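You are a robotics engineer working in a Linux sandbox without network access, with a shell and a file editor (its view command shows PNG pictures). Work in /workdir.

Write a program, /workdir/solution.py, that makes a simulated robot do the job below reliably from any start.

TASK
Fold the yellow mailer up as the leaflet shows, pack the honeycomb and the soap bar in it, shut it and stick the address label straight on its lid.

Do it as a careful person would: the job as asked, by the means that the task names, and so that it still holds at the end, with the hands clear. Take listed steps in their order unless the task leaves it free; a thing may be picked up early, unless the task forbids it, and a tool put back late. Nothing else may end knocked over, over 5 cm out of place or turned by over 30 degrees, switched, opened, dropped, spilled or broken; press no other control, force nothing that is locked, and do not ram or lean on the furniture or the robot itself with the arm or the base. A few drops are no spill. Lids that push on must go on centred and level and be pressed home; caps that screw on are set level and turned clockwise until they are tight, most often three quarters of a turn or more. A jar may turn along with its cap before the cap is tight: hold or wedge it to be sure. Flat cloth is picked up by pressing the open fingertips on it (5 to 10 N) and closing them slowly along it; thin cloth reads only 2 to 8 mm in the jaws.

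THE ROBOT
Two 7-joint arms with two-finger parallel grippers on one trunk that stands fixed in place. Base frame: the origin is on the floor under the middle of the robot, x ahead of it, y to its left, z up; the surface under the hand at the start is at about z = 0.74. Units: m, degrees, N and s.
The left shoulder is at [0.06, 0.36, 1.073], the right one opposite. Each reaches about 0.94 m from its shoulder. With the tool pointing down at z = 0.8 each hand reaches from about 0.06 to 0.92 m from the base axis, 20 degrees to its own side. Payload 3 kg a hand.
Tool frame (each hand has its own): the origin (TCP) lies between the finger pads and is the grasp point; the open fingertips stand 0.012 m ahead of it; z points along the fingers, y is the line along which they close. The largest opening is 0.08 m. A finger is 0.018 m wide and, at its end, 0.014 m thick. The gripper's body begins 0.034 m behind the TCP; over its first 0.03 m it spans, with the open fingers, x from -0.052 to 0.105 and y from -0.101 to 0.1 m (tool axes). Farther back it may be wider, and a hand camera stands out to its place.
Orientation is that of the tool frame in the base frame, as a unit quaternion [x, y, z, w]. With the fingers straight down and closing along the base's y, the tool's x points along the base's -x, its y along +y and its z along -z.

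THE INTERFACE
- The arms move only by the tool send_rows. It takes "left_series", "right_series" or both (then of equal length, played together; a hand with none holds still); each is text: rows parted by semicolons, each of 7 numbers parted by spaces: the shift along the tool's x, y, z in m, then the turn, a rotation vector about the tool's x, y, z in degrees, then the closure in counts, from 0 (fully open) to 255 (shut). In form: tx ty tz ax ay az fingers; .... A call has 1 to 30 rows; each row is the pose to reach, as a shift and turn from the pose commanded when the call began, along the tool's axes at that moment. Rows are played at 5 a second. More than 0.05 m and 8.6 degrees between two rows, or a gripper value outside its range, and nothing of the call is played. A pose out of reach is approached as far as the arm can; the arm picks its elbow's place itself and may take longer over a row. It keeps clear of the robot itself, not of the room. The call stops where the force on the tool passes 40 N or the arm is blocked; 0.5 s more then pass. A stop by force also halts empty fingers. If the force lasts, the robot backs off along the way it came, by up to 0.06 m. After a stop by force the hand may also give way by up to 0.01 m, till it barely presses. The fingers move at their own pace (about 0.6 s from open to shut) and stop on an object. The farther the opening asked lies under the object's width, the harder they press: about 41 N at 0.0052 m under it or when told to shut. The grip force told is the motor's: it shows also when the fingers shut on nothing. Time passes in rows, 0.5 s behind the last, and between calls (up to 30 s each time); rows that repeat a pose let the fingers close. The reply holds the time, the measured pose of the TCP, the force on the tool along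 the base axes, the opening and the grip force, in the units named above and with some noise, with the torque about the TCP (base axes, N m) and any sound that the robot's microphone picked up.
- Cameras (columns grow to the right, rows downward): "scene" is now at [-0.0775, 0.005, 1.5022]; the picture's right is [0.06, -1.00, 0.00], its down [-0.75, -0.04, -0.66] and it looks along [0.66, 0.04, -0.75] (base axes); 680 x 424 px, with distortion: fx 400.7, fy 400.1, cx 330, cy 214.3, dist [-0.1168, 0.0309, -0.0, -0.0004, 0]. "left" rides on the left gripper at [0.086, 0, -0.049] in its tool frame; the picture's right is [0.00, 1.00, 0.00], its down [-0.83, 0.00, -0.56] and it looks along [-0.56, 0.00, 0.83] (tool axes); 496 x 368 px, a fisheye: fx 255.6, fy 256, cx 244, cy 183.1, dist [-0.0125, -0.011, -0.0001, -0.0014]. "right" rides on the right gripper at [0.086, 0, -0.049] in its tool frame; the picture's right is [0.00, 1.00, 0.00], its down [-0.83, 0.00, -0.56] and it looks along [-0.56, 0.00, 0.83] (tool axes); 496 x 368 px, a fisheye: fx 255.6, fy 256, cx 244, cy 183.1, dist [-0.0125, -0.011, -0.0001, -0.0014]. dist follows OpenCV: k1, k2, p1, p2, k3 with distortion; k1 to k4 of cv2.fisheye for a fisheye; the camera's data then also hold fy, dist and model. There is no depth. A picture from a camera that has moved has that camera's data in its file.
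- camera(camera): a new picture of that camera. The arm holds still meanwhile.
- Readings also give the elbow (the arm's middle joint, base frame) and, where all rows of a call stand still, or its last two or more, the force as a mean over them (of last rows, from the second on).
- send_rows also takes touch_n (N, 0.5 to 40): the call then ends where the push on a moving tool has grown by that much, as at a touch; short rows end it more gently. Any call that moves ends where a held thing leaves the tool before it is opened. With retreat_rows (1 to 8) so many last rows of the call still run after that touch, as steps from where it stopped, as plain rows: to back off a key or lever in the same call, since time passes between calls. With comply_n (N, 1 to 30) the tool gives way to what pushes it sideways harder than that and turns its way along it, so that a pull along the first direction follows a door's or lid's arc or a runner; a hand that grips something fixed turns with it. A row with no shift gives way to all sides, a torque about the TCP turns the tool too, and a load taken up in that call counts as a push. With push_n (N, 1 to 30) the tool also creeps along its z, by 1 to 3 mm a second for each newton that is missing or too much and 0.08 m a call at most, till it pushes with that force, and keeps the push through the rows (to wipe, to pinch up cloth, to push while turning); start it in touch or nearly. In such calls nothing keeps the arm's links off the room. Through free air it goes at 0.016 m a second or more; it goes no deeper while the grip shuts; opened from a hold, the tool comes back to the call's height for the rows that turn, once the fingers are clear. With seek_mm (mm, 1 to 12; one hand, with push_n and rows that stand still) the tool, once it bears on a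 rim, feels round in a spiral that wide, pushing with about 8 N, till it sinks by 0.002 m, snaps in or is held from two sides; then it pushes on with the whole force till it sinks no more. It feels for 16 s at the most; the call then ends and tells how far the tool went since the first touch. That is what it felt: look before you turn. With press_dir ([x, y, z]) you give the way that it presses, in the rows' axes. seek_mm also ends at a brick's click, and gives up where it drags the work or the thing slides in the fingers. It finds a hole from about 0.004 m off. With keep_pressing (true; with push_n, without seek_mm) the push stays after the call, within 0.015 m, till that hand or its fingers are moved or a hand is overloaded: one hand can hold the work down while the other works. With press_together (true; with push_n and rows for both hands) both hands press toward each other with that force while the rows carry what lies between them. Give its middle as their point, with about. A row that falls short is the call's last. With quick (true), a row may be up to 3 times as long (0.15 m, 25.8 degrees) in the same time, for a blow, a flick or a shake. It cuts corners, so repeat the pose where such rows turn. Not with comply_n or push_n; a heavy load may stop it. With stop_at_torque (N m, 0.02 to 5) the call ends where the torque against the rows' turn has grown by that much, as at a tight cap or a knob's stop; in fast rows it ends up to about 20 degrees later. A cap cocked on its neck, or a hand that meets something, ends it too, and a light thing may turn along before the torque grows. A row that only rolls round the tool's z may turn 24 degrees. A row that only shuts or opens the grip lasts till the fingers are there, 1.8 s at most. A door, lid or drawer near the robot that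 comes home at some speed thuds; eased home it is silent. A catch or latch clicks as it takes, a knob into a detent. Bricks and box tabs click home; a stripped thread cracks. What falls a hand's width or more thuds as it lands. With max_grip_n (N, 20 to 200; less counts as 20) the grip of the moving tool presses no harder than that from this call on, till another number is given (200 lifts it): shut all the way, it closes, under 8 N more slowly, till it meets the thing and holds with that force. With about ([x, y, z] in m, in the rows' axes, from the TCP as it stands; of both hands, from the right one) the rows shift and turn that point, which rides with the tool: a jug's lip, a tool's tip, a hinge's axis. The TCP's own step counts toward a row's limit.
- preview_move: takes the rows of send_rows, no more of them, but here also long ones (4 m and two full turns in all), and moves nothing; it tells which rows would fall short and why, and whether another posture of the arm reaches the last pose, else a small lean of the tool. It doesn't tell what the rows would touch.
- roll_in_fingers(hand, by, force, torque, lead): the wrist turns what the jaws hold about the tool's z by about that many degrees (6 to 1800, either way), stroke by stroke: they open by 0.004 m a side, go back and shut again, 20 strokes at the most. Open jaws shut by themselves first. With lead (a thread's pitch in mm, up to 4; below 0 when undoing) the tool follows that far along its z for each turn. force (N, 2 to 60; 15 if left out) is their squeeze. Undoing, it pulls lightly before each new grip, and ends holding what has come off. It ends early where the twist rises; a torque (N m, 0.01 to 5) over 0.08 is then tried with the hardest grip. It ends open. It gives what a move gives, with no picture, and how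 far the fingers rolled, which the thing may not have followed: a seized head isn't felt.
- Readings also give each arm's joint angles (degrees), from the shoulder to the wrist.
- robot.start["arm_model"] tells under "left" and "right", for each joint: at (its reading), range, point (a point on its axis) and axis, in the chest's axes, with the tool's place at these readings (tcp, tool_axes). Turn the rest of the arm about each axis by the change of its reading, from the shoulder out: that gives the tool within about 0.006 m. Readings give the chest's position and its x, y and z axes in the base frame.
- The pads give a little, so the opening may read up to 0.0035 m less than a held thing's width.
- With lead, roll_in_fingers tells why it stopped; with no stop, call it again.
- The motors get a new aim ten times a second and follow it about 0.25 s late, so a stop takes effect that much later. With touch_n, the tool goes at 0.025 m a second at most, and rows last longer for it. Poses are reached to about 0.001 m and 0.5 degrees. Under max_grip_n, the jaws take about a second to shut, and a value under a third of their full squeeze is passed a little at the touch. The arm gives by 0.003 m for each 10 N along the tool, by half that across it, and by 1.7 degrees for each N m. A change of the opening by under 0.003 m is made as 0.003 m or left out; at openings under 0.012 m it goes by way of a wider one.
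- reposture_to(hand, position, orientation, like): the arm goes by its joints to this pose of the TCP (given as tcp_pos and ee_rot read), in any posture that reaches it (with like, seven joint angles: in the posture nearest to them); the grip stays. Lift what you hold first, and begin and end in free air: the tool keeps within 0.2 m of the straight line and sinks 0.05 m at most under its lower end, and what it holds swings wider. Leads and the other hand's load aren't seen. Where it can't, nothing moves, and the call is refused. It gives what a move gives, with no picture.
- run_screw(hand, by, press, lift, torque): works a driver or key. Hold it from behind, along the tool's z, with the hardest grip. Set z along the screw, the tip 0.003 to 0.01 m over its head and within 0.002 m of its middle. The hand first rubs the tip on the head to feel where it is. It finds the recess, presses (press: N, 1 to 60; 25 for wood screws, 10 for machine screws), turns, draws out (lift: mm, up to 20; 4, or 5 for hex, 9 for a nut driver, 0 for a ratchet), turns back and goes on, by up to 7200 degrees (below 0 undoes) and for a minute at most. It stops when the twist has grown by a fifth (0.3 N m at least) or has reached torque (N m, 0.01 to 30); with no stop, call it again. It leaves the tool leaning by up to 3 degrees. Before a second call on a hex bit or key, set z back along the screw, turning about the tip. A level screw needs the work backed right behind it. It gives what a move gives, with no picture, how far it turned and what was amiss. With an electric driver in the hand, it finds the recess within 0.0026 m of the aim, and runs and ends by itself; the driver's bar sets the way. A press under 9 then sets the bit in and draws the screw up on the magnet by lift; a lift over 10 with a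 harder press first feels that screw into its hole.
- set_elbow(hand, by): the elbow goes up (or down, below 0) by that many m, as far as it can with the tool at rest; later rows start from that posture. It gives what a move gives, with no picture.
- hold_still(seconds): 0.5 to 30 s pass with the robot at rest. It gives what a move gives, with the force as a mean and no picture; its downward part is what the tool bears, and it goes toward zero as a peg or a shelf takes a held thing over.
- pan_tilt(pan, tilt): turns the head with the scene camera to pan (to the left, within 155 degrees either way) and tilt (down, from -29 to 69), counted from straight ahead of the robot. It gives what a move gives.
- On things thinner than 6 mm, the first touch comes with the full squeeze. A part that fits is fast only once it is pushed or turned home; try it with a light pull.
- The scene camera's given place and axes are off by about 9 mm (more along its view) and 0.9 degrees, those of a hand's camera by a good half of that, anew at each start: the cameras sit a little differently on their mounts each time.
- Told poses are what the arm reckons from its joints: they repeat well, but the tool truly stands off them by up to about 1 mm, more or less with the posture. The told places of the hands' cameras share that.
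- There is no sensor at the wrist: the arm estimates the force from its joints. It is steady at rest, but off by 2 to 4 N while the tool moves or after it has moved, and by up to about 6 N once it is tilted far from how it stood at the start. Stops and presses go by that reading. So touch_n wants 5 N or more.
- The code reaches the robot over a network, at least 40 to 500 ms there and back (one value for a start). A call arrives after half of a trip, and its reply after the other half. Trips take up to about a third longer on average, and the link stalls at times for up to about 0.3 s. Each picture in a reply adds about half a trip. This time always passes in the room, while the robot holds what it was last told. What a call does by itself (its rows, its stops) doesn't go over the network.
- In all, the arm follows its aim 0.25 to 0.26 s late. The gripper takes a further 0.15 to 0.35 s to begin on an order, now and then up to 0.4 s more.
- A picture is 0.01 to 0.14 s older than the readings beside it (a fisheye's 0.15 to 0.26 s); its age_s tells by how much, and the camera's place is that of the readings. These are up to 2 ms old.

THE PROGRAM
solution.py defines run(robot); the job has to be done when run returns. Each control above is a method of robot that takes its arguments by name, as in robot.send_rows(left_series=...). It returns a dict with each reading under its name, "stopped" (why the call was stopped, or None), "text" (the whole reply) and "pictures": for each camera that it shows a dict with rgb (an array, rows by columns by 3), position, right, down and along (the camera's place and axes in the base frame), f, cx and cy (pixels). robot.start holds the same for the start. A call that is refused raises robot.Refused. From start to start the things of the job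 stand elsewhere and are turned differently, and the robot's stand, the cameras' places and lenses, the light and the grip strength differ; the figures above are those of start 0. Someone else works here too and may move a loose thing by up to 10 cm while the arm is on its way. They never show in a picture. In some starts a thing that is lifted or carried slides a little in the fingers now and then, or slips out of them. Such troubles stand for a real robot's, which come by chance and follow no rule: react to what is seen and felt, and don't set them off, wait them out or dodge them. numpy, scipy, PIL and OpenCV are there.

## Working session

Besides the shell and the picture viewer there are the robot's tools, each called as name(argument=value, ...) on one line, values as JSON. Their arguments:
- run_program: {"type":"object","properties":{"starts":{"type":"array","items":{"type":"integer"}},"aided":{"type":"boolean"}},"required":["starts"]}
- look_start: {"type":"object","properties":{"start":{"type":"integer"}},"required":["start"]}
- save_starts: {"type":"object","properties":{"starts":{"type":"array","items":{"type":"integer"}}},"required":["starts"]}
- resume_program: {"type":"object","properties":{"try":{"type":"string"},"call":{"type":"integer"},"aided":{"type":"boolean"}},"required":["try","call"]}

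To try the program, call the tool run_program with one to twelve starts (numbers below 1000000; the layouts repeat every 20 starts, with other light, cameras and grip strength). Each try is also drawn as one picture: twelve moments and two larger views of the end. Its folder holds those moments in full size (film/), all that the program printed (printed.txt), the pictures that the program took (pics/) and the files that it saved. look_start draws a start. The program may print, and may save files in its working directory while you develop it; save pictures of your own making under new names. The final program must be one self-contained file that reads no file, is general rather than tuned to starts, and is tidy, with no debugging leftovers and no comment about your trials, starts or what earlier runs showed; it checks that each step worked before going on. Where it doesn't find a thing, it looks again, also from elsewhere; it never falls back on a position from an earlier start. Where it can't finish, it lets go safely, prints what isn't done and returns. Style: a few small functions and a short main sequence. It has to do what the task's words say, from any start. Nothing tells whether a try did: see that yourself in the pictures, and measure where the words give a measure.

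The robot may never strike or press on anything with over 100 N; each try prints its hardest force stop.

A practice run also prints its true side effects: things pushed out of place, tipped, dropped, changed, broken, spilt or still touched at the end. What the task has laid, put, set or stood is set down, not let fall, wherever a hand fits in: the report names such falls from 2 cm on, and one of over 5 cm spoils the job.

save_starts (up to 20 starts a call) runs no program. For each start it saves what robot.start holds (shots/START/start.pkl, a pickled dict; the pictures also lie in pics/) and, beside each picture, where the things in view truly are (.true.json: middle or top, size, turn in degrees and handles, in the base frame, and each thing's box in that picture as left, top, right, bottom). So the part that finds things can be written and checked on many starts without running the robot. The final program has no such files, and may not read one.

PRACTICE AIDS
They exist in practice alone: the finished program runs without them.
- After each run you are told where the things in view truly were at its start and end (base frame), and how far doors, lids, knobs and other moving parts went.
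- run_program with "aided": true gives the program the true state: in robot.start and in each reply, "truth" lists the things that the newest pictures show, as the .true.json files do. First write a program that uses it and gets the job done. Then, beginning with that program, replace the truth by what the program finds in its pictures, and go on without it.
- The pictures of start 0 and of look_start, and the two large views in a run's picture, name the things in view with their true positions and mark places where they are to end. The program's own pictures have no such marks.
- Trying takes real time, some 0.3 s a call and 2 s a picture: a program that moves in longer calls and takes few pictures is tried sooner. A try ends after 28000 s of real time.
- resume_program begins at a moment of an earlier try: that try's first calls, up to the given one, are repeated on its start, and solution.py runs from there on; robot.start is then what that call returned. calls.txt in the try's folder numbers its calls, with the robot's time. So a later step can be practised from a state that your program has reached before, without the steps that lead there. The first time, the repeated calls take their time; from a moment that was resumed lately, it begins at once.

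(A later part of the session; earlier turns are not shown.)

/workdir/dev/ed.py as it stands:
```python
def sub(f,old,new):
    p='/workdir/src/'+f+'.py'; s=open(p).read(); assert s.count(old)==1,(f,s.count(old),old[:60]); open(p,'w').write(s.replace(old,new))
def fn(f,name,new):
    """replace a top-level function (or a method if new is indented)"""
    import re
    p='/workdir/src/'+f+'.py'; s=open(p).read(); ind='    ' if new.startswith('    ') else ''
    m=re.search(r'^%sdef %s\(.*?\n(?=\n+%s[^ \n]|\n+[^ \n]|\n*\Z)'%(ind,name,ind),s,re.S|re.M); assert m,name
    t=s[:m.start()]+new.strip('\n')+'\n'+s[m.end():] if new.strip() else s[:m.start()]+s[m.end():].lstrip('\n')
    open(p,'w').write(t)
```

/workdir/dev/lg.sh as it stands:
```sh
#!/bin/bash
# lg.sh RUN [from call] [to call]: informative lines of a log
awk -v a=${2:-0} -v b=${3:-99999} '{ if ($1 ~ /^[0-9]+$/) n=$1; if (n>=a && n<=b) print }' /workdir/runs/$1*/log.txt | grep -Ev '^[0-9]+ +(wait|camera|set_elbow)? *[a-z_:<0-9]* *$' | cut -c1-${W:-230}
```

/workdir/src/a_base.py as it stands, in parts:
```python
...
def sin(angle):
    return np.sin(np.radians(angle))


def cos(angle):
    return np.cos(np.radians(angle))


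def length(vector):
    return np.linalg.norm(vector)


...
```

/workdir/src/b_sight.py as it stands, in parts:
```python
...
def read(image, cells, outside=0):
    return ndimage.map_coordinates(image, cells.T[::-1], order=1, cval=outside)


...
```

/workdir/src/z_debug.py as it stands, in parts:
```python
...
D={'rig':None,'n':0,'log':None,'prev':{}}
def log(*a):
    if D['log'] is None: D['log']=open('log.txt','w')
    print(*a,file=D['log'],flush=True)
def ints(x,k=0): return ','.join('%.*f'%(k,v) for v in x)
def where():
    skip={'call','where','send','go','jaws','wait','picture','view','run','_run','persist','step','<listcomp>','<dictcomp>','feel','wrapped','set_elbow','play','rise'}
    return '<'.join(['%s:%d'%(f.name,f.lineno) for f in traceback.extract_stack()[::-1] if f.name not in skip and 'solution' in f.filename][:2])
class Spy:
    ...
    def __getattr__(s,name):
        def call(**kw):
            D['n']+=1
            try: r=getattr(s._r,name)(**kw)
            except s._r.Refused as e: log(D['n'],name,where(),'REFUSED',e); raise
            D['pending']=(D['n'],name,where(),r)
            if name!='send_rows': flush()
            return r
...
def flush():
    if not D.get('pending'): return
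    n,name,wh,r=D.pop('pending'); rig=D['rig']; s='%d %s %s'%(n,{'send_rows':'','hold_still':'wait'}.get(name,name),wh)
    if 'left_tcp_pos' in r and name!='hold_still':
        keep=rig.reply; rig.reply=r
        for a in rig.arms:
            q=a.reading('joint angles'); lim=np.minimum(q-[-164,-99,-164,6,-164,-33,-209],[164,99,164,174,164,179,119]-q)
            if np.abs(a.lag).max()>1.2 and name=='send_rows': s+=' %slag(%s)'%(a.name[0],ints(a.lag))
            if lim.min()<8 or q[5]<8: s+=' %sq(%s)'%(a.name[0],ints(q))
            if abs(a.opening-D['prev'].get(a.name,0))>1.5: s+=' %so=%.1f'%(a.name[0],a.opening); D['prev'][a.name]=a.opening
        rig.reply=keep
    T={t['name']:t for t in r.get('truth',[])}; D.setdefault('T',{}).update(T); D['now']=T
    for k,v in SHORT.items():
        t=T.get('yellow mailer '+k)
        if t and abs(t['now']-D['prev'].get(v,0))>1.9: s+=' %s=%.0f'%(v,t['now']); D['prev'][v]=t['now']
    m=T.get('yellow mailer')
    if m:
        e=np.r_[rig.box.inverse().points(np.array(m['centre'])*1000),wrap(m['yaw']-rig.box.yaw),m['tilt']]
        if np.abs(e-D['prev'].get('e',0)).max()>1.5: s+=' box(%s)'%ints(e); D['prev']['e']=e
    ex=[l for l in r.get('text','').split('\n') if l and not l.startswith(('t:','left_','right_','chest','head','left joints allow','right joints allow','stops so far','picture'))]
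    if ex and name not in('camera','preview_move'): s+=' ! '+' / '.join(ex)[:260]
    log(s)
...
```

run_program(starts=[0,1,3], aided=true)

```text
start 0: the program ran to its end; ended at 434 s after 246 calls; force stops 1, the hardest at 42 N; side effects: hp box front is still touched; hp box right front ear is still touched; hp box left inner is still touched; hp box right back ear is still touched; picture: runs/075_start0/film.png
truly, at the start (base frame, m): yellow mailer middle [0.515, 0.03, 0.741], turned -97.0 degrees; honeycomb middle [0.651, 0.3, 0.75], turned 115.0 degrees; yellow mailer inside top [0.519, 0.029, 0.743], turned -97.0 degrees; soap bar middle [0.652, 0.439, 0.749], turned 99.0 degrees; address label middle [0.5, -0.268, 0.815], turned -104.0 degrees; yellow mailer left inner wall middle [0.539, 0.218, 0.741], turned to 0.0 degrees (shut 90.0, open 0.0); yellow mailer left wall top middle [0.535, 0.184, 0.741], turned to 0.0 degrees (shut 90.0, open 0.0); yellow mailer left outer wall middle [0.53, 0.149, 0.741], turned to 0.0 degrees (shut 90.0, open 0.0); yellow mailer right front ear middle [0.409, -0.069, 0.741], turned to -0.0 degrees (shut 90.0, open 0.0); yellow mailer left front ear middle [0.438, 0.153, 0.741], turned to -0.0 degrees (shut 90.0, open 0.0); yellow mailer right outer wall middle [0.499, -0.089, 0.741], turned to 0.0 degrees (shut 90.0, open 0.0); yellow mailer front wall middle [0.423, 0.042, 0.741], turned to 0.0 degrees (shut 90.0, open 0.0); yellow mailer left back ear middle [0.62, 0.13, 0.741], turned to 0.0 degrees (shut 90.0, open 0.0); yellow mailer right wall top middle [0.494, -0.124, 0.741], turned to 0.0 degrees (shut 90.0, open 0.0); yellow mailer right inner wall middle [0.49, -0.158, 0.741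], turned to 0.0 degrees (shut 90.0, open 0.0); yellow mailer right back ear middle [0.591, -0.093, 0.741], turned to 0.0 degrees (shut 90.0, open 0.0)
truly, at the end (base frame, m): yellow mailer middle [0.562, 0.073, 0.742], turned -91.0 degrees; honeycomb middle [0.603, 0.481, 0.75], turned -179.0 degrees; yellow mailer inside top [0.566, 0.073, 0.743], turned -91.0 degrees; soap bar middle [0.482, 0.479, 0.749], turned -180.0 degrees; address label middle [0.5, -0.268, 0.815], turned -104.0 degrees; yellow mailer left wall top middle [0.563, 0.158, 0.806], turned to 70.4 degrees (shut 90.0, open 0.0); yellow mailer left inner wall middle [0.562, 0.124, 0.806], turned to 21.4 degrees (shut 90.0, open 0.0); yellow mailer right front ear middle [0.501, -0.039, 0.772], turned to -0.9 degrees (shut 90.0, open 0.0); yellow mailer left outer wall middle [0.563, 0.161, 0.773], turned to 89.7 degrees (shut 90.0, open 0.0); yellow mailer left back ear middle [0.598, 0.158, 0.773], turned to 89.6 degrees (shut 90.0, open 0.0); yellow mailer left front ear middle [0.522, 0.139, 0.771], turned to 134.2 degrees (shut 90.0, open 0.0); yellow mailer front wall middle [0.502, 0.074, 0.773], turned to 93.0 degrees (shut 90.0, open 0.0); yellow mailer right outer wall middle [0.561, -0.047, 0.742], turned to 0.8 degrees (shut 90.0, open 0.0); yellow mailer left lid wing middle [0.626, 0.173, 0.865], turned to 1.3 degrees (shut 90.0, open 0.0); yellow mailer right back ear middle [0.597, -0.018, 0.773], turned to 78.4 degrees (shut 90.0, open 0.0); yellow mailer right wall top middle [0.561, -0.082, 0.742], turned to 1.2 degrees (shut 90.0, open 0.0)
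truly, parts that move: yellow mailer left inner wall turns from 90 (shut) to 0 (open) degrees: 0 at the start, 0 to 22.8 on the way, 21.4 at the end; yellow mailer left wall top turns from 90 (shut) to 0 (open) degrees: 0 at the start, 0 to 70.4 on the way, 70.4 at the end; yellow mailer left outer wall turns from 90 (shut) to 0 (open) degrees: 0 at the start, 0 to 90.4 on the way, 89.7 at the end; yellow mailer right front ear turns from 90 (shut) to 0 (open) degrees: -0 at the start, -3.9 to -0 on the way, -0.9 at the end; yellow mailer left front ear turns from 90 (shut) to 0 (open) degrees: -0 at the start, -0 to 146.5 on the way, 134.2 at the end; yellow mailer right outer wall turns from 90 (shut) to 0 (open) degrees: 0 at the start, -0.1 to 2.3 on the way, 0.8 at the end; yellow mailer front wall turns from 90 (shut) to 0 (open) degrees: 0 at the start, -19.8 to 110.9 on the way, 93 at the end; yellow mailer left back ear turns from 90 (shut) to 0 (open) degrees: 0 at the start, 0 to 147.3 on the way, 89.6 at the end
step 6 call 246 stopped in row 7 (left hand): the force on the tool passed its limit at 42 N (the readings are from after the stop); the commanded pose is now the measured one

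start 1: the program ran to its end; ended at 596 s after 342 calls; force stops 0; side effects: hp box front is still touched; hp box right front ear is still touched; hp box right back ear is still touched; picture: runs/075_start1/film.png
truly, at the start (base frame, m): yellow mailer middle [0.741, 0.043, 0.741], turned 73.0 degrees; honeycomb middle [0.585, 0.31, 0.75], turned -69.0 degrees; yellow mailer inside top [0.737, 0.044, 0.743], turned 73.0 degrees; soap bar middle [0.689, 0.407, 0.749], turned 11.0 degrees; address label middle [0.682, -0.403, 0.815], turned -54.0 degrees; yellow mailer right lid wing middle [0.593, 0.194, 0.741], turned to 0.0 degrees (shut 90.0, open 0.0); yellow mailer right back ear middle [0.686, 0.178, 0.741], turned to 0.0 degrees (shut 90.0, open 0.0); yellow mailer left inner wall middle [0.685, -0.137, 0.741], turned to 0.0 degrees (shut 90.0, open 0.0); yellow mailer left wall top middle [0.695, -0.105, 0.741], turned to 0.0 degrees (shut 90.0, open 0.0); yellow mailer left outer wall middle [0.706, -0.071, 0.741], turned to 0.0 degrees (shut 90.0, open 0.0); yellow mailer tuck flap middle [0.481, 0.123, 0.741], turned to -0.0 degrees (shut 90.0, open 0.0); yellow mailer lid middle [0.565, 0.098, 0.741], turned to -0.0 degrees (shut 90.0, open 0.0); yellow mailer left back ear middle [0.62, -0.037, 0.741], turned to 0.0 degrees (shut 90.0, open 0.0); yellow mailer left front ear middle [0.796, -0.091, 0.741], turned to -0.0 degrees (shut 90.0, open 0.0); yellow mailer right inner wall middle [0.797, 0.224, 0.741], turned to 0.0 degrees (shut 90.0, open 0.0); yellow mailer right wall top middle [0.787, 0.191, 0.741], turned to 0.0 degrees (shut 90.0, open 0.0)
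truly, at the end (base frame, m): yellow mailer middle [0.611, -0.005, 0.741], turned -91.0 degrees; honeycomb middle [0.581, 0.379, 0.75], turned 0.0 degrees; yellow mailer inside top [0.615, -0.005, 0.743], turned -91.0 degrees; soap bar middle [0.689, 0.407, 0.749], turned 11.0 degrees; address label middle [0.682, -0.403, 0.815], turned -54.0 degrees; yellow mailer left front ear middle [0.58, 0.083, 0.771], turned to 86.5 degrees (shut 90.0, open 0.0); yellow mailer right front ear middle [0.548, -0.115, 0.772], turned to 0.2 degrees (shut 90.0, open 0.0); yellow mailer left back ear middle [0.646, 0.081, 0.771], turned to 86.4 degrees (shut 90.0, open 0.0); yellow mailer left outer wall middle [0.614, 0.115, 0.741], turned to -0.0 degrees (shut 90.0, open 0.0); yellow mailer left wall top middle [0.615, 0.15, 0.742], turned to 0.8 degrees (shut 90.0, open 0.0); yellow mailer front wall middle [0.551, -0.003, 0.773], turned to 92.2 degrees (shut 90.0, open 0.0); yellow mailer right outer wall middle [0.608, -0.125, 0.742], turned to 0.7 degrees (shut 90.0, open 0.0); yellow mailer right back ear middle [0.642, -0.091, 0.771], turned to 88.0 degrees (shut 90.0, open 0.0); yellow mailer right wall top middle [0.607, -0.159, 0.742], turned to 1.2 degrees (shut 90.0, open 0.0); yellow mailer left inner wall middle [0.616, 0.185, 0.742], turned to 0.5 degrees (shut 90.0, open 0.0); yellow mailer left lid wing middle [0.669, 0.094, 0.865], turned to 0.8 degrees (shut 90.0, open 0.0)
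truly, parts that move: yellow mailer right lid wing turns from 90 (shut) to 0 (open) degrees: 0 at the start, 0 to 0.1 on the way, 0.1 at the end; yellow mailer right back ear turns from 90 (shut) to 0 (open) degrees: 0 at the start, -0.1 to 134.2 on the way, 88 at the end; yellow mailer left inner wall turns from 90 (shut) to 0 (open) degrees: 0 at the start, 0 to 0.6 on the way, 0.5 at the end; yellow mailer left wall top turns from 90 (shut) to 0 (open) degrees: 0 at the start, 0 to 0.8 on the way, 0.8 at the end; yellow mailer left outer wall turns from 90 (shut) to 0 (open) degrees: 0 at the start, 0 to 0.3 on the way, -0 at the end; yellow mailer tuck flap turns from 90 (shut) to 0 (open) degrees: -0 at the start, -0 to 1.3 on the way, 1.3 at the end; yellow mailer lid turns from 90 (shut) to 0 (open) degrees: -0 at the start, -8.7 to 15.3 on the way, -1.4 at the end; yellow mailer left back ear turns from 90 (shut) to 0 (open) degrees: 0 at the start, 0 to 149.9 on the way, 86.4 at the end
step 6 call 342 the tabs of the side wall do not click home

start 3: the program ran to its end; ended at 150 s after 106 calls; force stops 0; side effects: none; picture: runs/075_start3/film.png
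truly, at the start (base frame, m): yellow mailer middle [0.463, 0.006, 0.741], turned 155.0 degrees; honeycomb middle [0.333, 0.35, 0.75], turned -176.0 degrees; yellow mailer inside top [0.461, 0.002, 0.743], turned 155.0 degrees; soap bar middle [0.503, 0.334, 0.749], turned 92.0 degrees; address label middle [0.457, -0.348, 0.815], turned -68.0 degrees; yellow mailer left back ear middle [0.527, -0.124, 0.741], turned to 0.0 degrees (shut 90.0, open 0.0); yellow mailer left inner wall middle [0.635, -0.073, 0.741], turned to 0.0 degrees (shut 90.0, open 0.0); yellow mailer left wall top middle [0.604, -0.059, 0.741], turned to 0.0 degrees (shut 90.0, open 0.0); yellow mailer left outer wall middle [0.572, -0.044, 0.741], turned to 0.0 degrees (shut 90.0, open 0.0); yellow mailer left lid wing middle [0.477, -0.204, 0.741], turned to 0.0 degrees (shut 90.0, open 0.0); yellow mailer front wall middle [0.502, 0.09, 0.741], turned to 0.0 degrees (shut 90.0, open 0.0); label feeder middle [0.488, -0.335, 0.777], turned -68.0 degrees; yellow mailer right front ear middle [0.4, 0.136, 0.741], turned to -0.0 degrees (shut 90.0, open 0.0); yellow mailer left front ear middle [0.604, 0.042, 0.741], turned to -0.0 degrees (shut 90.0, open 0.0); yellow mailer back wall middle [0.424, -0.079, 0.741], turned to -0.0 degrees (shut 90.0, open 0.0); yellow mailer lid middle [0.386, -0.161, 0.741], turned to -0.0 degrees (shut 90.0, open 0.0)
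truly, at the end (base frame, m): yellow mailer middle [0.463, 0.006, 0.741], turned 155.0 degrees; honeycomb middle [0.333, 0.35, 0.75], turned -176.0 degrees; yellow mailer inside top [0.461, 0.002, 0.743], turned 155.0 degrees; soap bar middle [0.503, 0.334, 0.749], turned 92.0 degrees; address label middle [0.457, -0.348, 0.815], turned -68.0 degrees; yellow mailer right front ear middle [0.4, 0.136, 0.741], turned to -0.0 degrees (shut 90.0, open 0.0); yellow mailer right inner wall middle [0.291, 0.085, 0.741], turned to 0.0 degrees (shut 90.0, open 0.0); yellow mailer right wall top middle [0.323, 0.071, 0.741], turned to 0.0 degrees (shut 90.0, open 0.0); yellow mailer right outer wall middle [0.354, 0.056, 0.741], turned to 0.0 degrees (shut 90.0, open 0.0); yellow mailer front wall middle [0.502, 0.09, 0.741], turned to 0.0 degrees (shut 90.0, open 0.0); label feeder middle [0.488, -0.335, 0.777], turned -68.0 degrees; yellow mailer right back ear middle [0.323, -0.03, 0.741], turned to 0.0 degrees (shut 90.0, open 0.0); yellow mailer left front ear middle [0.604, 0.042, 0.741], turned to -0.0 degrees (shut 90.0, open 0.0); yellow mailer tuck flap middle [0.349, -0.241, 0.741], turned to -0.0 degrees (shut 90.0, open 0.0)
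truly, parts that move: yellow mailer left back ear turns from 90 (shut) to 0 (open) degrees: 0 at the start, 0 to 0 on the way, 0 at the end; yellow mailer left inner wall turns from 90 (shut) to 0 (open) degrees: 0 at the start, 0 to 0 on the way, 0 at the end; yellow mailer left wall top turns from 90 (shut) to 0 (open) degrees: 0 at the start, 0 to 0 on the way, 0 at the end; yellow mailer left outer wall turns from 90 (shut) to 0 (open) degrees: 0 at the start, 0 to 0 on the way, 0 at the end; yellow mailer left lid wing turns from 90 (shut) to 0 (open) degrees: 0 at the start, 0 to 0 on the way, 0 at the end; yellow mailer front wall turns from 90 (shut) to 0 (open) degrees: 0 at the start, 0 to 0 on the way, 0 at the end; yellow mailer right front ear turns from 90 (shut) to 0 (open) degrees: -0 at the start, -0 to -0 on the way, -0 at the end; yellow mailer left front ear turns from 90 (shut) to 0 (open) degrees: -0 at the start, -0 to -0 on the way, -0 at the end
step 1 call 106 left hand out of reach, approached as far as the arm can: row 2 (row 2: the arm would meet the robot's body; short by 0.022 m and 0.0 degrees)
```

```bash
cd /workdir && sed -i 's/|| *$//' dev/lg.sh && python3 - <<'E'
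exec(open('/workdir/dev/ed.py').read())
sub('z_debug',"return '<'.join(['%s:%d'%(f.name,f.lineno) for f in traceback.extract_stack()[::-1] if f.name not in skip and 'solution' in f.filename][:2])","return '<'.join(['%s:%d'%(f.name,f.lineno) for f in traceback.extract_stack()[::-1] if f.name not in skip|{'<lambda>','swing_to','slide','press_rim'} and 'solution' in f.filename][:1])")
sub('z_debug',"np.abs(a.lag).max()>1.2 and name=='send_rows': s+=' %slag(%s)'%(a.name[0],ints(a.lag))","name=='send_rows' and np.abs(a.lag-D['prev'].get(a,0)).max()>1.6: s+=' %slag(%s)'%(a.name[0],ints(a.lag)); D['prev'][a]=a.lag")
sub('z_debug',"lim.min()<8","lim.min()<4")
E
grep STEP runs/075_start0/log.txt; dev/lg.sh 075_start0 118 | grep -v set_elbow | sed 's/<[a-z_:0-9<>]*//' | cut -c1-170
```

```text
STEP 0 0 t0 real0
STEP 1 46 t64 real59
STEP 2 81 t122 real112
STEP 3 125 t187 real200
STEP 4 166 t269 real367
STEP 5 199 t334 real509
STEP 6 220 t384 real640
118  take_front_wall:790 llag(1,3,8) lq(-32,92,73,92,-81,54,-34) rlag(-1,-0,1) ro=63.8 box(-1,22,66,1,37)
119  take_front_wall:790 llag(1,3,8) lq(-32,92,73,92,-81,54,-34) rlag(-1,-1,1) ro=48.1 lid=28 box(-1,24,70,1,39)
120  take_front_wall:790 llag(1,3,8) lq(-32,92,73,92,-81,54,-34) rlag(-1,-0,2) ro=32.1 lid=30 box(-1,26,73,1,41)
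121  take_front_wall:790 llag(1,3,8) lq(-32,92,73,92,-81,54,-34) rlag(-1,-1,2) ro=20.2 box(-1,28,76,1,42)
122  take_front_wall:790 llag(1,3,8) lq(-32,92,73,92,-81,54,-34) ro=10.3 lid=33 box(-1,30,78,1,44)
123  take_front_wall:791 llag(1,2,8) lq(-32,92,73,92,-81,54,-34) ro=2.7 F=11
124  take_front_wall:793 llag(2,0,-0) rlag(-1,0,1) box(-1,30,79,1,42)
125  take_front_wall:794 F=51 B=6 box(-1,-10,12,1,8)
STEP 3 125 t187 real200
126  slide:775 rlag(-1,1,1)
127  fold_walls:804 rlag(-1,-0,1)
128  fold_walls:804 rlag(-1,-0,1) F=53 box(0,-9,10,0,6)
129  fold_walls:804 rlag(-1,-0,1)
130  fold_walls:804 rlag(-1,0,1) box(0,-7,8,0,5)
132  fold_walls:804 F=55 B=4 box(-1,-4,6,0,4)
133  fold_walls:804 rlag(-1,0,2)
134  fold_walls:804 box(-1,-3,4,0,2)
135  fold_walls:804 rlag(-1,0,1) F=57 B=2
136  fold_walls:804 box(-1,-1,3,0,1)
138  fold_walls:804 rlag(-1,-0,2) box(-1,1,1,0,0)
139  fold_walls:804 rlag(-1,-1,4)
141  slide:775 rlag(-1,-0,1) box(0,-1,2,0,1)
142  fold_walls:808 llag(2,0,-1) rlag(-1,-0,1) lid=13
143  fold_walls:808 rlag(-1,-0,1) lid=5
144  fold_walls:809 llag(1,0,6) rlag(-1,-0,2) lid=0
145  swing:802 llag(2,4,6) rlag(-2,-1,4) F=1 B=102 box(-1,78,62,1,102)
146  fold_walls:811 rlag(-1,0,4) lid=6
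147  swing:802 rlag(-0,1,4) F=-19 B=134 box(0,103,46,0,134)
149  swing:802 rlag(-1,1,2) F=44 B=64 box(0,8,28,0,25)
150  swing:802 rlag(-1,0,2) F=58 box(0,2,3,0,1)
151  slide:775 rlag(-1,0,2)
152  fold_walls:816 rlag(-1,0,2) F=104
153  fold_walls:816 F=111
154 wait fold_walls:817 lid=8
155  fold_walls:818 rlag(-0,0,2) F=70 B=66 box(0,0,2,0,0)
156  fold_walls:818 rlag(-1,1,2) F=62
157  fold_walls:820 rlag(-1,1,2) ro=32.8
159  look:631 rlag(-0,1,2)
  sight 3 560.8,202.9,-90.6 err 0.8,-1.1 -0.6 115,69,6 share 0.92
STEP 4 166 t269 real367
170  grip_front_wall:860 lo=2.7
171  fold_flap:849 ro=0.0
179  fold_flap:851 rlag(-1,-0,1) B=57 rbe=132
192  prop_walls:876 F=90
197  prop_walls:880 rlag(-2,1,4) rq(-37,93,78,117,-92,71,-10) ro=2.9 F=92 B=90 rfe=-4
198  prop_walls:882 lo=32.8 rlag(-2,1,4) rq(-37,93,78,117,-92,71,-10)
199  prop_walls:883 llag(1,-1,0) rlag(-2,1,4) rq(-37,93,78,117,-92,71,-10)
STEP 5 199 t334 real509
208  fold_flap:851 rlag(-1,2,5) rq(-37,93,78,117,-92,71,-10) lbe=147 rbe=81 lid=-5 box(0,1,3,-1,1)
STEP 6 220 t384 real640
223  lift_side:907 lq(-89,92,86,133,-68,65,-52) rlag(-1,0,3) Ro=2 Rt=8 Ri=3 box(3,-2,35,0,13)
246  close_side:938 lo=48.3 rq(-37,92,78,117,-93,72,-9) lfe=134 rbe=78 Lt=70 box(1,2,2,0,0) ! stopped in row 7 (left hand): the force on the tool passed its limit at 42 N
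TROUBLE stopped in row 7 (left hand): the force on the tool passed its limit at 42 N (the readings are from after the stop); the commanded pose is now the measured one cl
```

```bash
cd /workdir && f() { awk -v a=$2 -v b=$3 '{ if ($1 ~ /^[0-9]+$/) n=$1; if (n>=a && n<=b) print }' runs/$1*/log.txt | grep -v set_elbow | sed -E 's/<[a-z_:0-9<>]*//; s/ [lr]q\([^)]*\)//g' | cut -c1-150; }; f 075_start0 220 246; grep -E "STEP|TROUBLE|sight |!" runs/075_start1/log.txt | cut -c1-200; f 075_start1 262 282;  grep -E "TROUBLE|!" runs/075_start3/log.txt | cut -c1-250 | head -5
```

```text
STEP 6 220 t384 real640
223  lift_side:907 rlag(-1,0,3) Ro=2 Rt=8 Ri=3 box(3,-2,35,0,13)
231 wait lift_side:912
246  close_side:938 lo=48.3 lfe=134 rbe=78 Lt=70 box(1,2,2,0,0) ! stopped in row 7 (left hand): the force on the tool passed its limit at 42 N (the re
TROUBLE stopped in row 7 (left hand): the force on the tool passed its limit at 42 N (the readings are from after the stop); the commanded pose is now
STEP 0 0 t0 real0
STEP 1 46 t69 real63
STEP 2 65 t100 real91
  sight 3 741.7,43.4,72.2 err 0.7,0.4 -0.8  share 0.91
  sight 1 742.1,43.2,72.2 err 1.1,0.2 -0.8  share 0.55
  sight 3 730.1,-46.4,25.7 err 0.1,0.6 -0.3  share 0.89
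  sight 1 729.7,-46.4,25.7 err -0.3,0.6 -0.3  share 0.56
  sight 3 683.0,-50.5,-21.8 err -0.0,0.5 -0.8  share 0.91
  sight 1 682.5,-50.6,-21.9 err -0.5,0.4 -0.9  share 0.47
  sight 3 585.4,-4.0,-76.4 err 0.4,2.0 -0.4  share 0.89
  sight 1 585.4,-3.0,-76.6 err 0.4,3.0 -0.6  share 0.67
  sight 3 579.9,0.1,-88.2 err 0.9,2.1 -0.2  share 0.89
  sight 1 579.8,0.1,-88.3 err -0.2,2.1 -0.3  share 0.76
  sight 3 565.7,-0.2,-89.9 err 0.7,1.8 -0.9  share 0.91
  sight 1 565.0,0.3,-90.2 err -1.0,2.3 -1.2  share 0.44
STEP 3 182 t282 real362
  sight 3 608.8,104.0,-90.4 err 0.8,1.0 -0.4 86,64,3 share 0.93
STEP 4 218 t365 real523
STEP 5 250 t435 real669
STEP 6 271 t487 real773
TROUBLE the tabs of the side wall do not click home close_side:948<close_left_side:961
269 wait fold_flap:852
STEP 6 271 t487 real773
9 set_elbow calibrate:559<survey:584 lq(-25,98,116,133,-78,114,88) ! left hand out of reach, approached as far as the arm can: row 1
53 set_elbow pick:662<park_goods:692 lq(-133,55,120,173,-56,58,44) ! left hand out of reach, approached as far as the arm can: row 1
55 set_elbow pick:662<park_goods:692 lq(-134,52,121,174,-55,56,43) ! left hand out of reach, approached as far as the arm can: row 1
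TROUBLE left hand out of reach, approached as far as the arm can: row 2 (row 2: the arm would meet the robot's body; short by 0.019 m and 0.0 degrees) pick:662<park_goods:692
57 set_elbow let_go:602<<lambda>:982 lq(-134,52,121,174,-55,56,43) ! left hand out of reach, approached as far as the arm can: row 1
```

View /workdir/runs/075_start0/film.png

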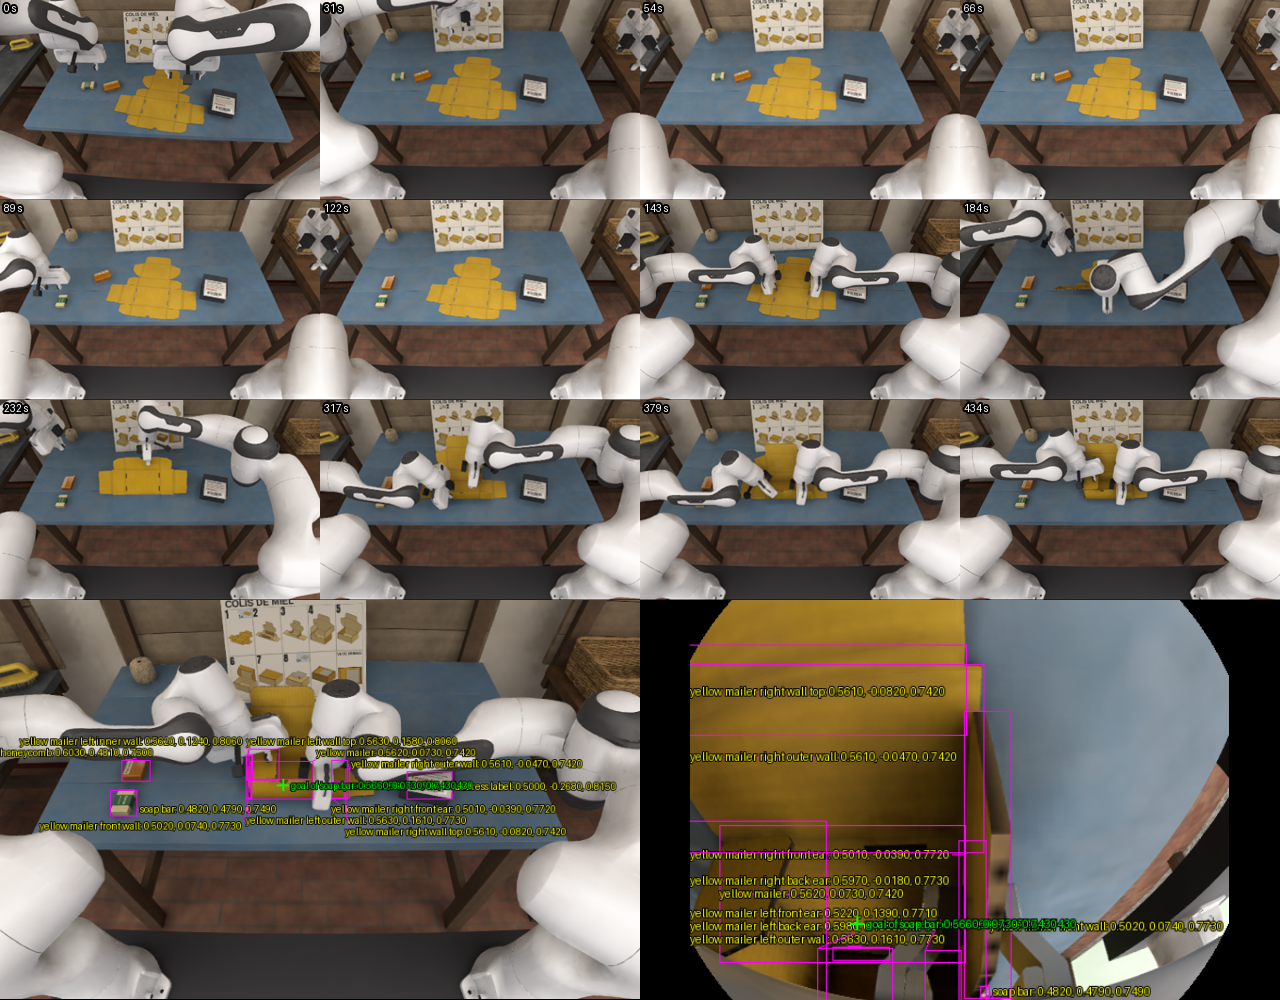

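```bash
cd /workdir && python3 - <<'E'
exec(open('/workdir/dev/ed.py').read())
sub('z_debug',"            D['n']+=1\n","            flush(); D['n']+=1\n")
sub('z_debug',"name=='send_rows' and np.abs(a.lag","name=='send_rows' and not r['stopped'] and np.abs(a.lag")
E
cat > dev/lg.sh <<'E'
#!/bin/bash
# lg.sh RUN [from call] [to call]: informative lines of a log
awk -v a=${2:-0} -v b=${3:-99999} '{ if ($1 ~ /^[0-9]+$/) n=$1; if (n>=a && n<=b) print }' /workdir/runs/$1*/log.txt | sed -E 's/<[a-z_:0-9<>]*//; s/ set_elbow/ e/; s/ \(the readings.*//; s/; the commanded.*//; s/out of reach, approached as far as the arm can/OOR/' | { [ -n "$NOQ" ] && sed -E 's/ [lr]q\([^)]*\)//g' || cat; } | grep -Ev '^[0-9]+ +(wait|camera|e)? *[a-z_:<0-9]* *$' | cut -c1-${W:-170}
E
NOQ=1 dev/lg.sh 075_start0 200 246 | sed -E 's/ rlag\([^)]*\)//';  NOQ=1 dev/lg.sh 075_start1 271 300| sed -E 's/ rlag\([^)]*\)//'
```

```text
201 e fold_flap:849 lo=0.0 rbe=79
203 e fold_flap:851 rfe=-1 lbe=59 box(0,-1,2,0,1)
205 e fold_flap:851 lbe=84
207 e fold_flap:851 lbe=110
208  fold_flap:851 lbe=147 rbe=81 lid=-5 box(0,1,3,-1,1)
211 e fold_flap:853 lbe=87
215 e fold_flap:849 lid=1
217 e fold_flap:851 lfe=146 rbe=78
220 e fold_flap:853 lfe=140
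STEP 6 220 t384 real640
223  lift_side:907 Ro=2 Rt=8 Ri=3 box(3,-2,35,0,13)
225 e lift_side:908 rbe=76 Lo=4 Lt=3 Li=2 box(4,-2,32,0,12)
227 e lift_side:911 Lo=54 Lt=7 Li=6 Rt=1 box(0,0,2,0,0)
230 e lift_side:911 rbe=83 Lo=73 lw=3 box(4,3,5,-2,2)
233 e lift_side:913 lfe=138 Lo=39 Lt=1 Li=1 box(1,2,4,-1,2)
235 e close_side:935 lo=59.4
243 e close_side:936 lbe=90 Lo=90 Lt=45 Li=12
245 e close_side:938 lo=54.8 Lt=67 Li=22
246  close_side:938 lo=48.3 lfe=134 rbe=78 Lt=70 box(1,2,2,0,0) ! stopped in row 7 (left hand): the force on the tool passed its limit at 42 N
TROUBLE stopped in row 7 (left hand): the force on the tool passed its limit at 42 N
271 e fold_flap:853 lfe=109
STEP 6 271 t487 real773
275 e lift_side:907 B=90 rbe=78 Ro=2 Rt=5 box(7,-3,24,1,9)
279 e lift_side:911 rbe=83 Rt=1 box(3,-1,2,0,0)
282 e lift_side:911 rbe=95 lw=14 box(8,6,4,-4,2)
287 e close_side:935 lo=60.0
295 e close_side:936 lw=1
297 e close_side:938 lo=55.2 box(7,5,2,-3,1)
299 e close_side:938 lo=48.0
300  close_side:938 lo=32.2
```

```bash
cd /workdir && python3 - <<'E'
exec(open('/workdir/src/a_base.py').read())
al=lambda s:np.array([0,-cos(s),sin(s)]); out=lambda s:np.array([0,sin(s),cos(s)])
for phi,a,r in ((50,66,38),(46,85,36),(42,100,34),(36,114,32),(28,114,32),(21,112,32)):
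    p=-30*al(phi)+1.5*out(phi); q=r*al(phi-a)+1.5*out(phi-a); d=p-q; print(phi,90,round(90-np.degrees(np.arctan2(d[2],d[1])),1),round(length(d),1))
E
```

```text
50 90 102.8 58.8
46 90 88.9 50.8
42 90 78.0 43.5
36 90 66.4 36.3
28 90 58.4 36.3
21 90 52.4 37.2
```

```bash
cd /workdir && ls src && wc -l src/* && cat src/m_main.py && grep -n "def " src/[d-h]*.py
```

```text
a_base.py
b_sight.py
c_rig.py
d_find.py
e_room.py
f_walls.py
g_sides.py
m_main.py
z_debug.py
  115 src/a_base.py
  246 src/b_sight.py
  167 src/c_rig.py
  113 src/d_find.py
  111 src/e_room.py
   72 src/f_walls.py
  153 src/g_sides.py
   23 src/m_main.py
   98 src/z_debug.py
 1098 total
# ---------------------------------------------------------------- the job

def steps():
    return [('find the things', survey),
            ('make room', lambda rig: persist(rig, park_goods)),
            ('lift the front wall', take_front_wall),
            ('fold the front and back walls', fold_walls),
            ('prop the walls', prop_walls),
            ('fold the left ears', left_ears),
            ('close the left side', close_left_side),
            ('fold the right ear', right_ears),
            ('close the right side', close_right_side)]


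def run(robot):
    rig, todo = Rig(robot), steps()
    try:
        while todo:
            todo[0][1](rig)
            todo.pop(0)
    except (Trouble, robot.Refused) as trouble:
        print(f'Stopped: {trouble}. Not done:', ', '.join(name for name, _ in todo))
        let_go(rig)
src/d_find.py:7:def rise(rig, height, *arms):
src/d_find.py:11:def rest(rig, *arms):
src/d_find.py:17:def blank_in_sight(rig):
src/d_find.py:24:def calibrate(rig):
src/d_find.py:40:def measure_table(rig):
src/d_find.py:42:    def filled(counts):
src/d_find.py:51:def survey(rig):
src/d_find.py:60:def persist(rig, step, *details, tries=4):
src/d_find.py:70:def let_go(rig):
src/d_find.py:79:def look_for_label(rig):
src/d_find.py:85:def look_for_goods(rig):
src/d_find.py:91:def sight(rig, cameras, folds, loose=()):
src/d_find.py:101:def look(rig, folds, loose=()):
src/d_find.py:110:def need_unmoved(rig, folds):
src/e_room.py:3:def station(rig, side):
src/e_room.py:8:def good_grip(arm, good, name, lean=0, lift=0, gap=None):
src/e_room.py:12:def easy_lean(arm, good, name):
src/e_room.py:17:def pick(rig, name, good):
src/e_room.py:32:def release_good(arm, pose):
src/e_room.py:38:def park_goods(rig):
src/e_room.py:58:def presser(u, v, w, toward=0, lean=22):
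src/e_room.py:63:def drag_grip(rig, way, twist):
src/e_room.py:70:    def cost(grip):
src/e_room.py:79:def drag(rig, way, twist):
src/e_room.py:83:    def play(places, heights, step):
src/e_room.py:93:def lay_out(rig):
src/f_walls.py:3:def wall_grip(u, depth, slope, lean=0, gap=None, tilt=0, slack=0):
src/f_walls.py:9:def lifting_pad(share, push, depth=10):
src/f_walls.py:16:def need_card(arm, what):
src/f_walls.py:20:def slide(rig, arm, place):
src/f_walls.py:26:def take_front_wall(rig):
src/f_walls.py:45:def fold_walls(rig):
src/f_walls.py:49:    def swing(start, end, slack):
src/g_sides.py:14:def fold_flap(arm, flap, before=UPRIGHT, after=UPRIGHT):
src/g_sides.py:18:    def finger(angle):
src/g_sides.py:32:def grip_front_wall(arm, grip):
src/g_sides.py:40:def heel(behind=0, w=31, gap=None):
src/g_sides.py:45:def prop_walls(rig):
src/g_sides.py:62:def left_ears(rig):
src/g_sides.py:67:def lift_side(arm, width, top):
src/g_sides.py:73:    def tipped(roll):
src/g_sides.py:76:    def finger(angle, roll=14, lean=34, beyond=0):
src/g_sides.py:92:def roller(inner, outer=90):
src/g_sides.py:94:    def toward(angle):
src/g_sides.py:104:def pinch(w, gap=None):
src/g_sides.py:108:def close_side(arm):
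src/g_sides.py:130:def press_rim(arm, give):
src/g_sides.py:135:def close_left_side(rig):
src/g_sides.py:140:def right_ears(rig):
src/g_sides.py:148:def close_right_side(rig):
```

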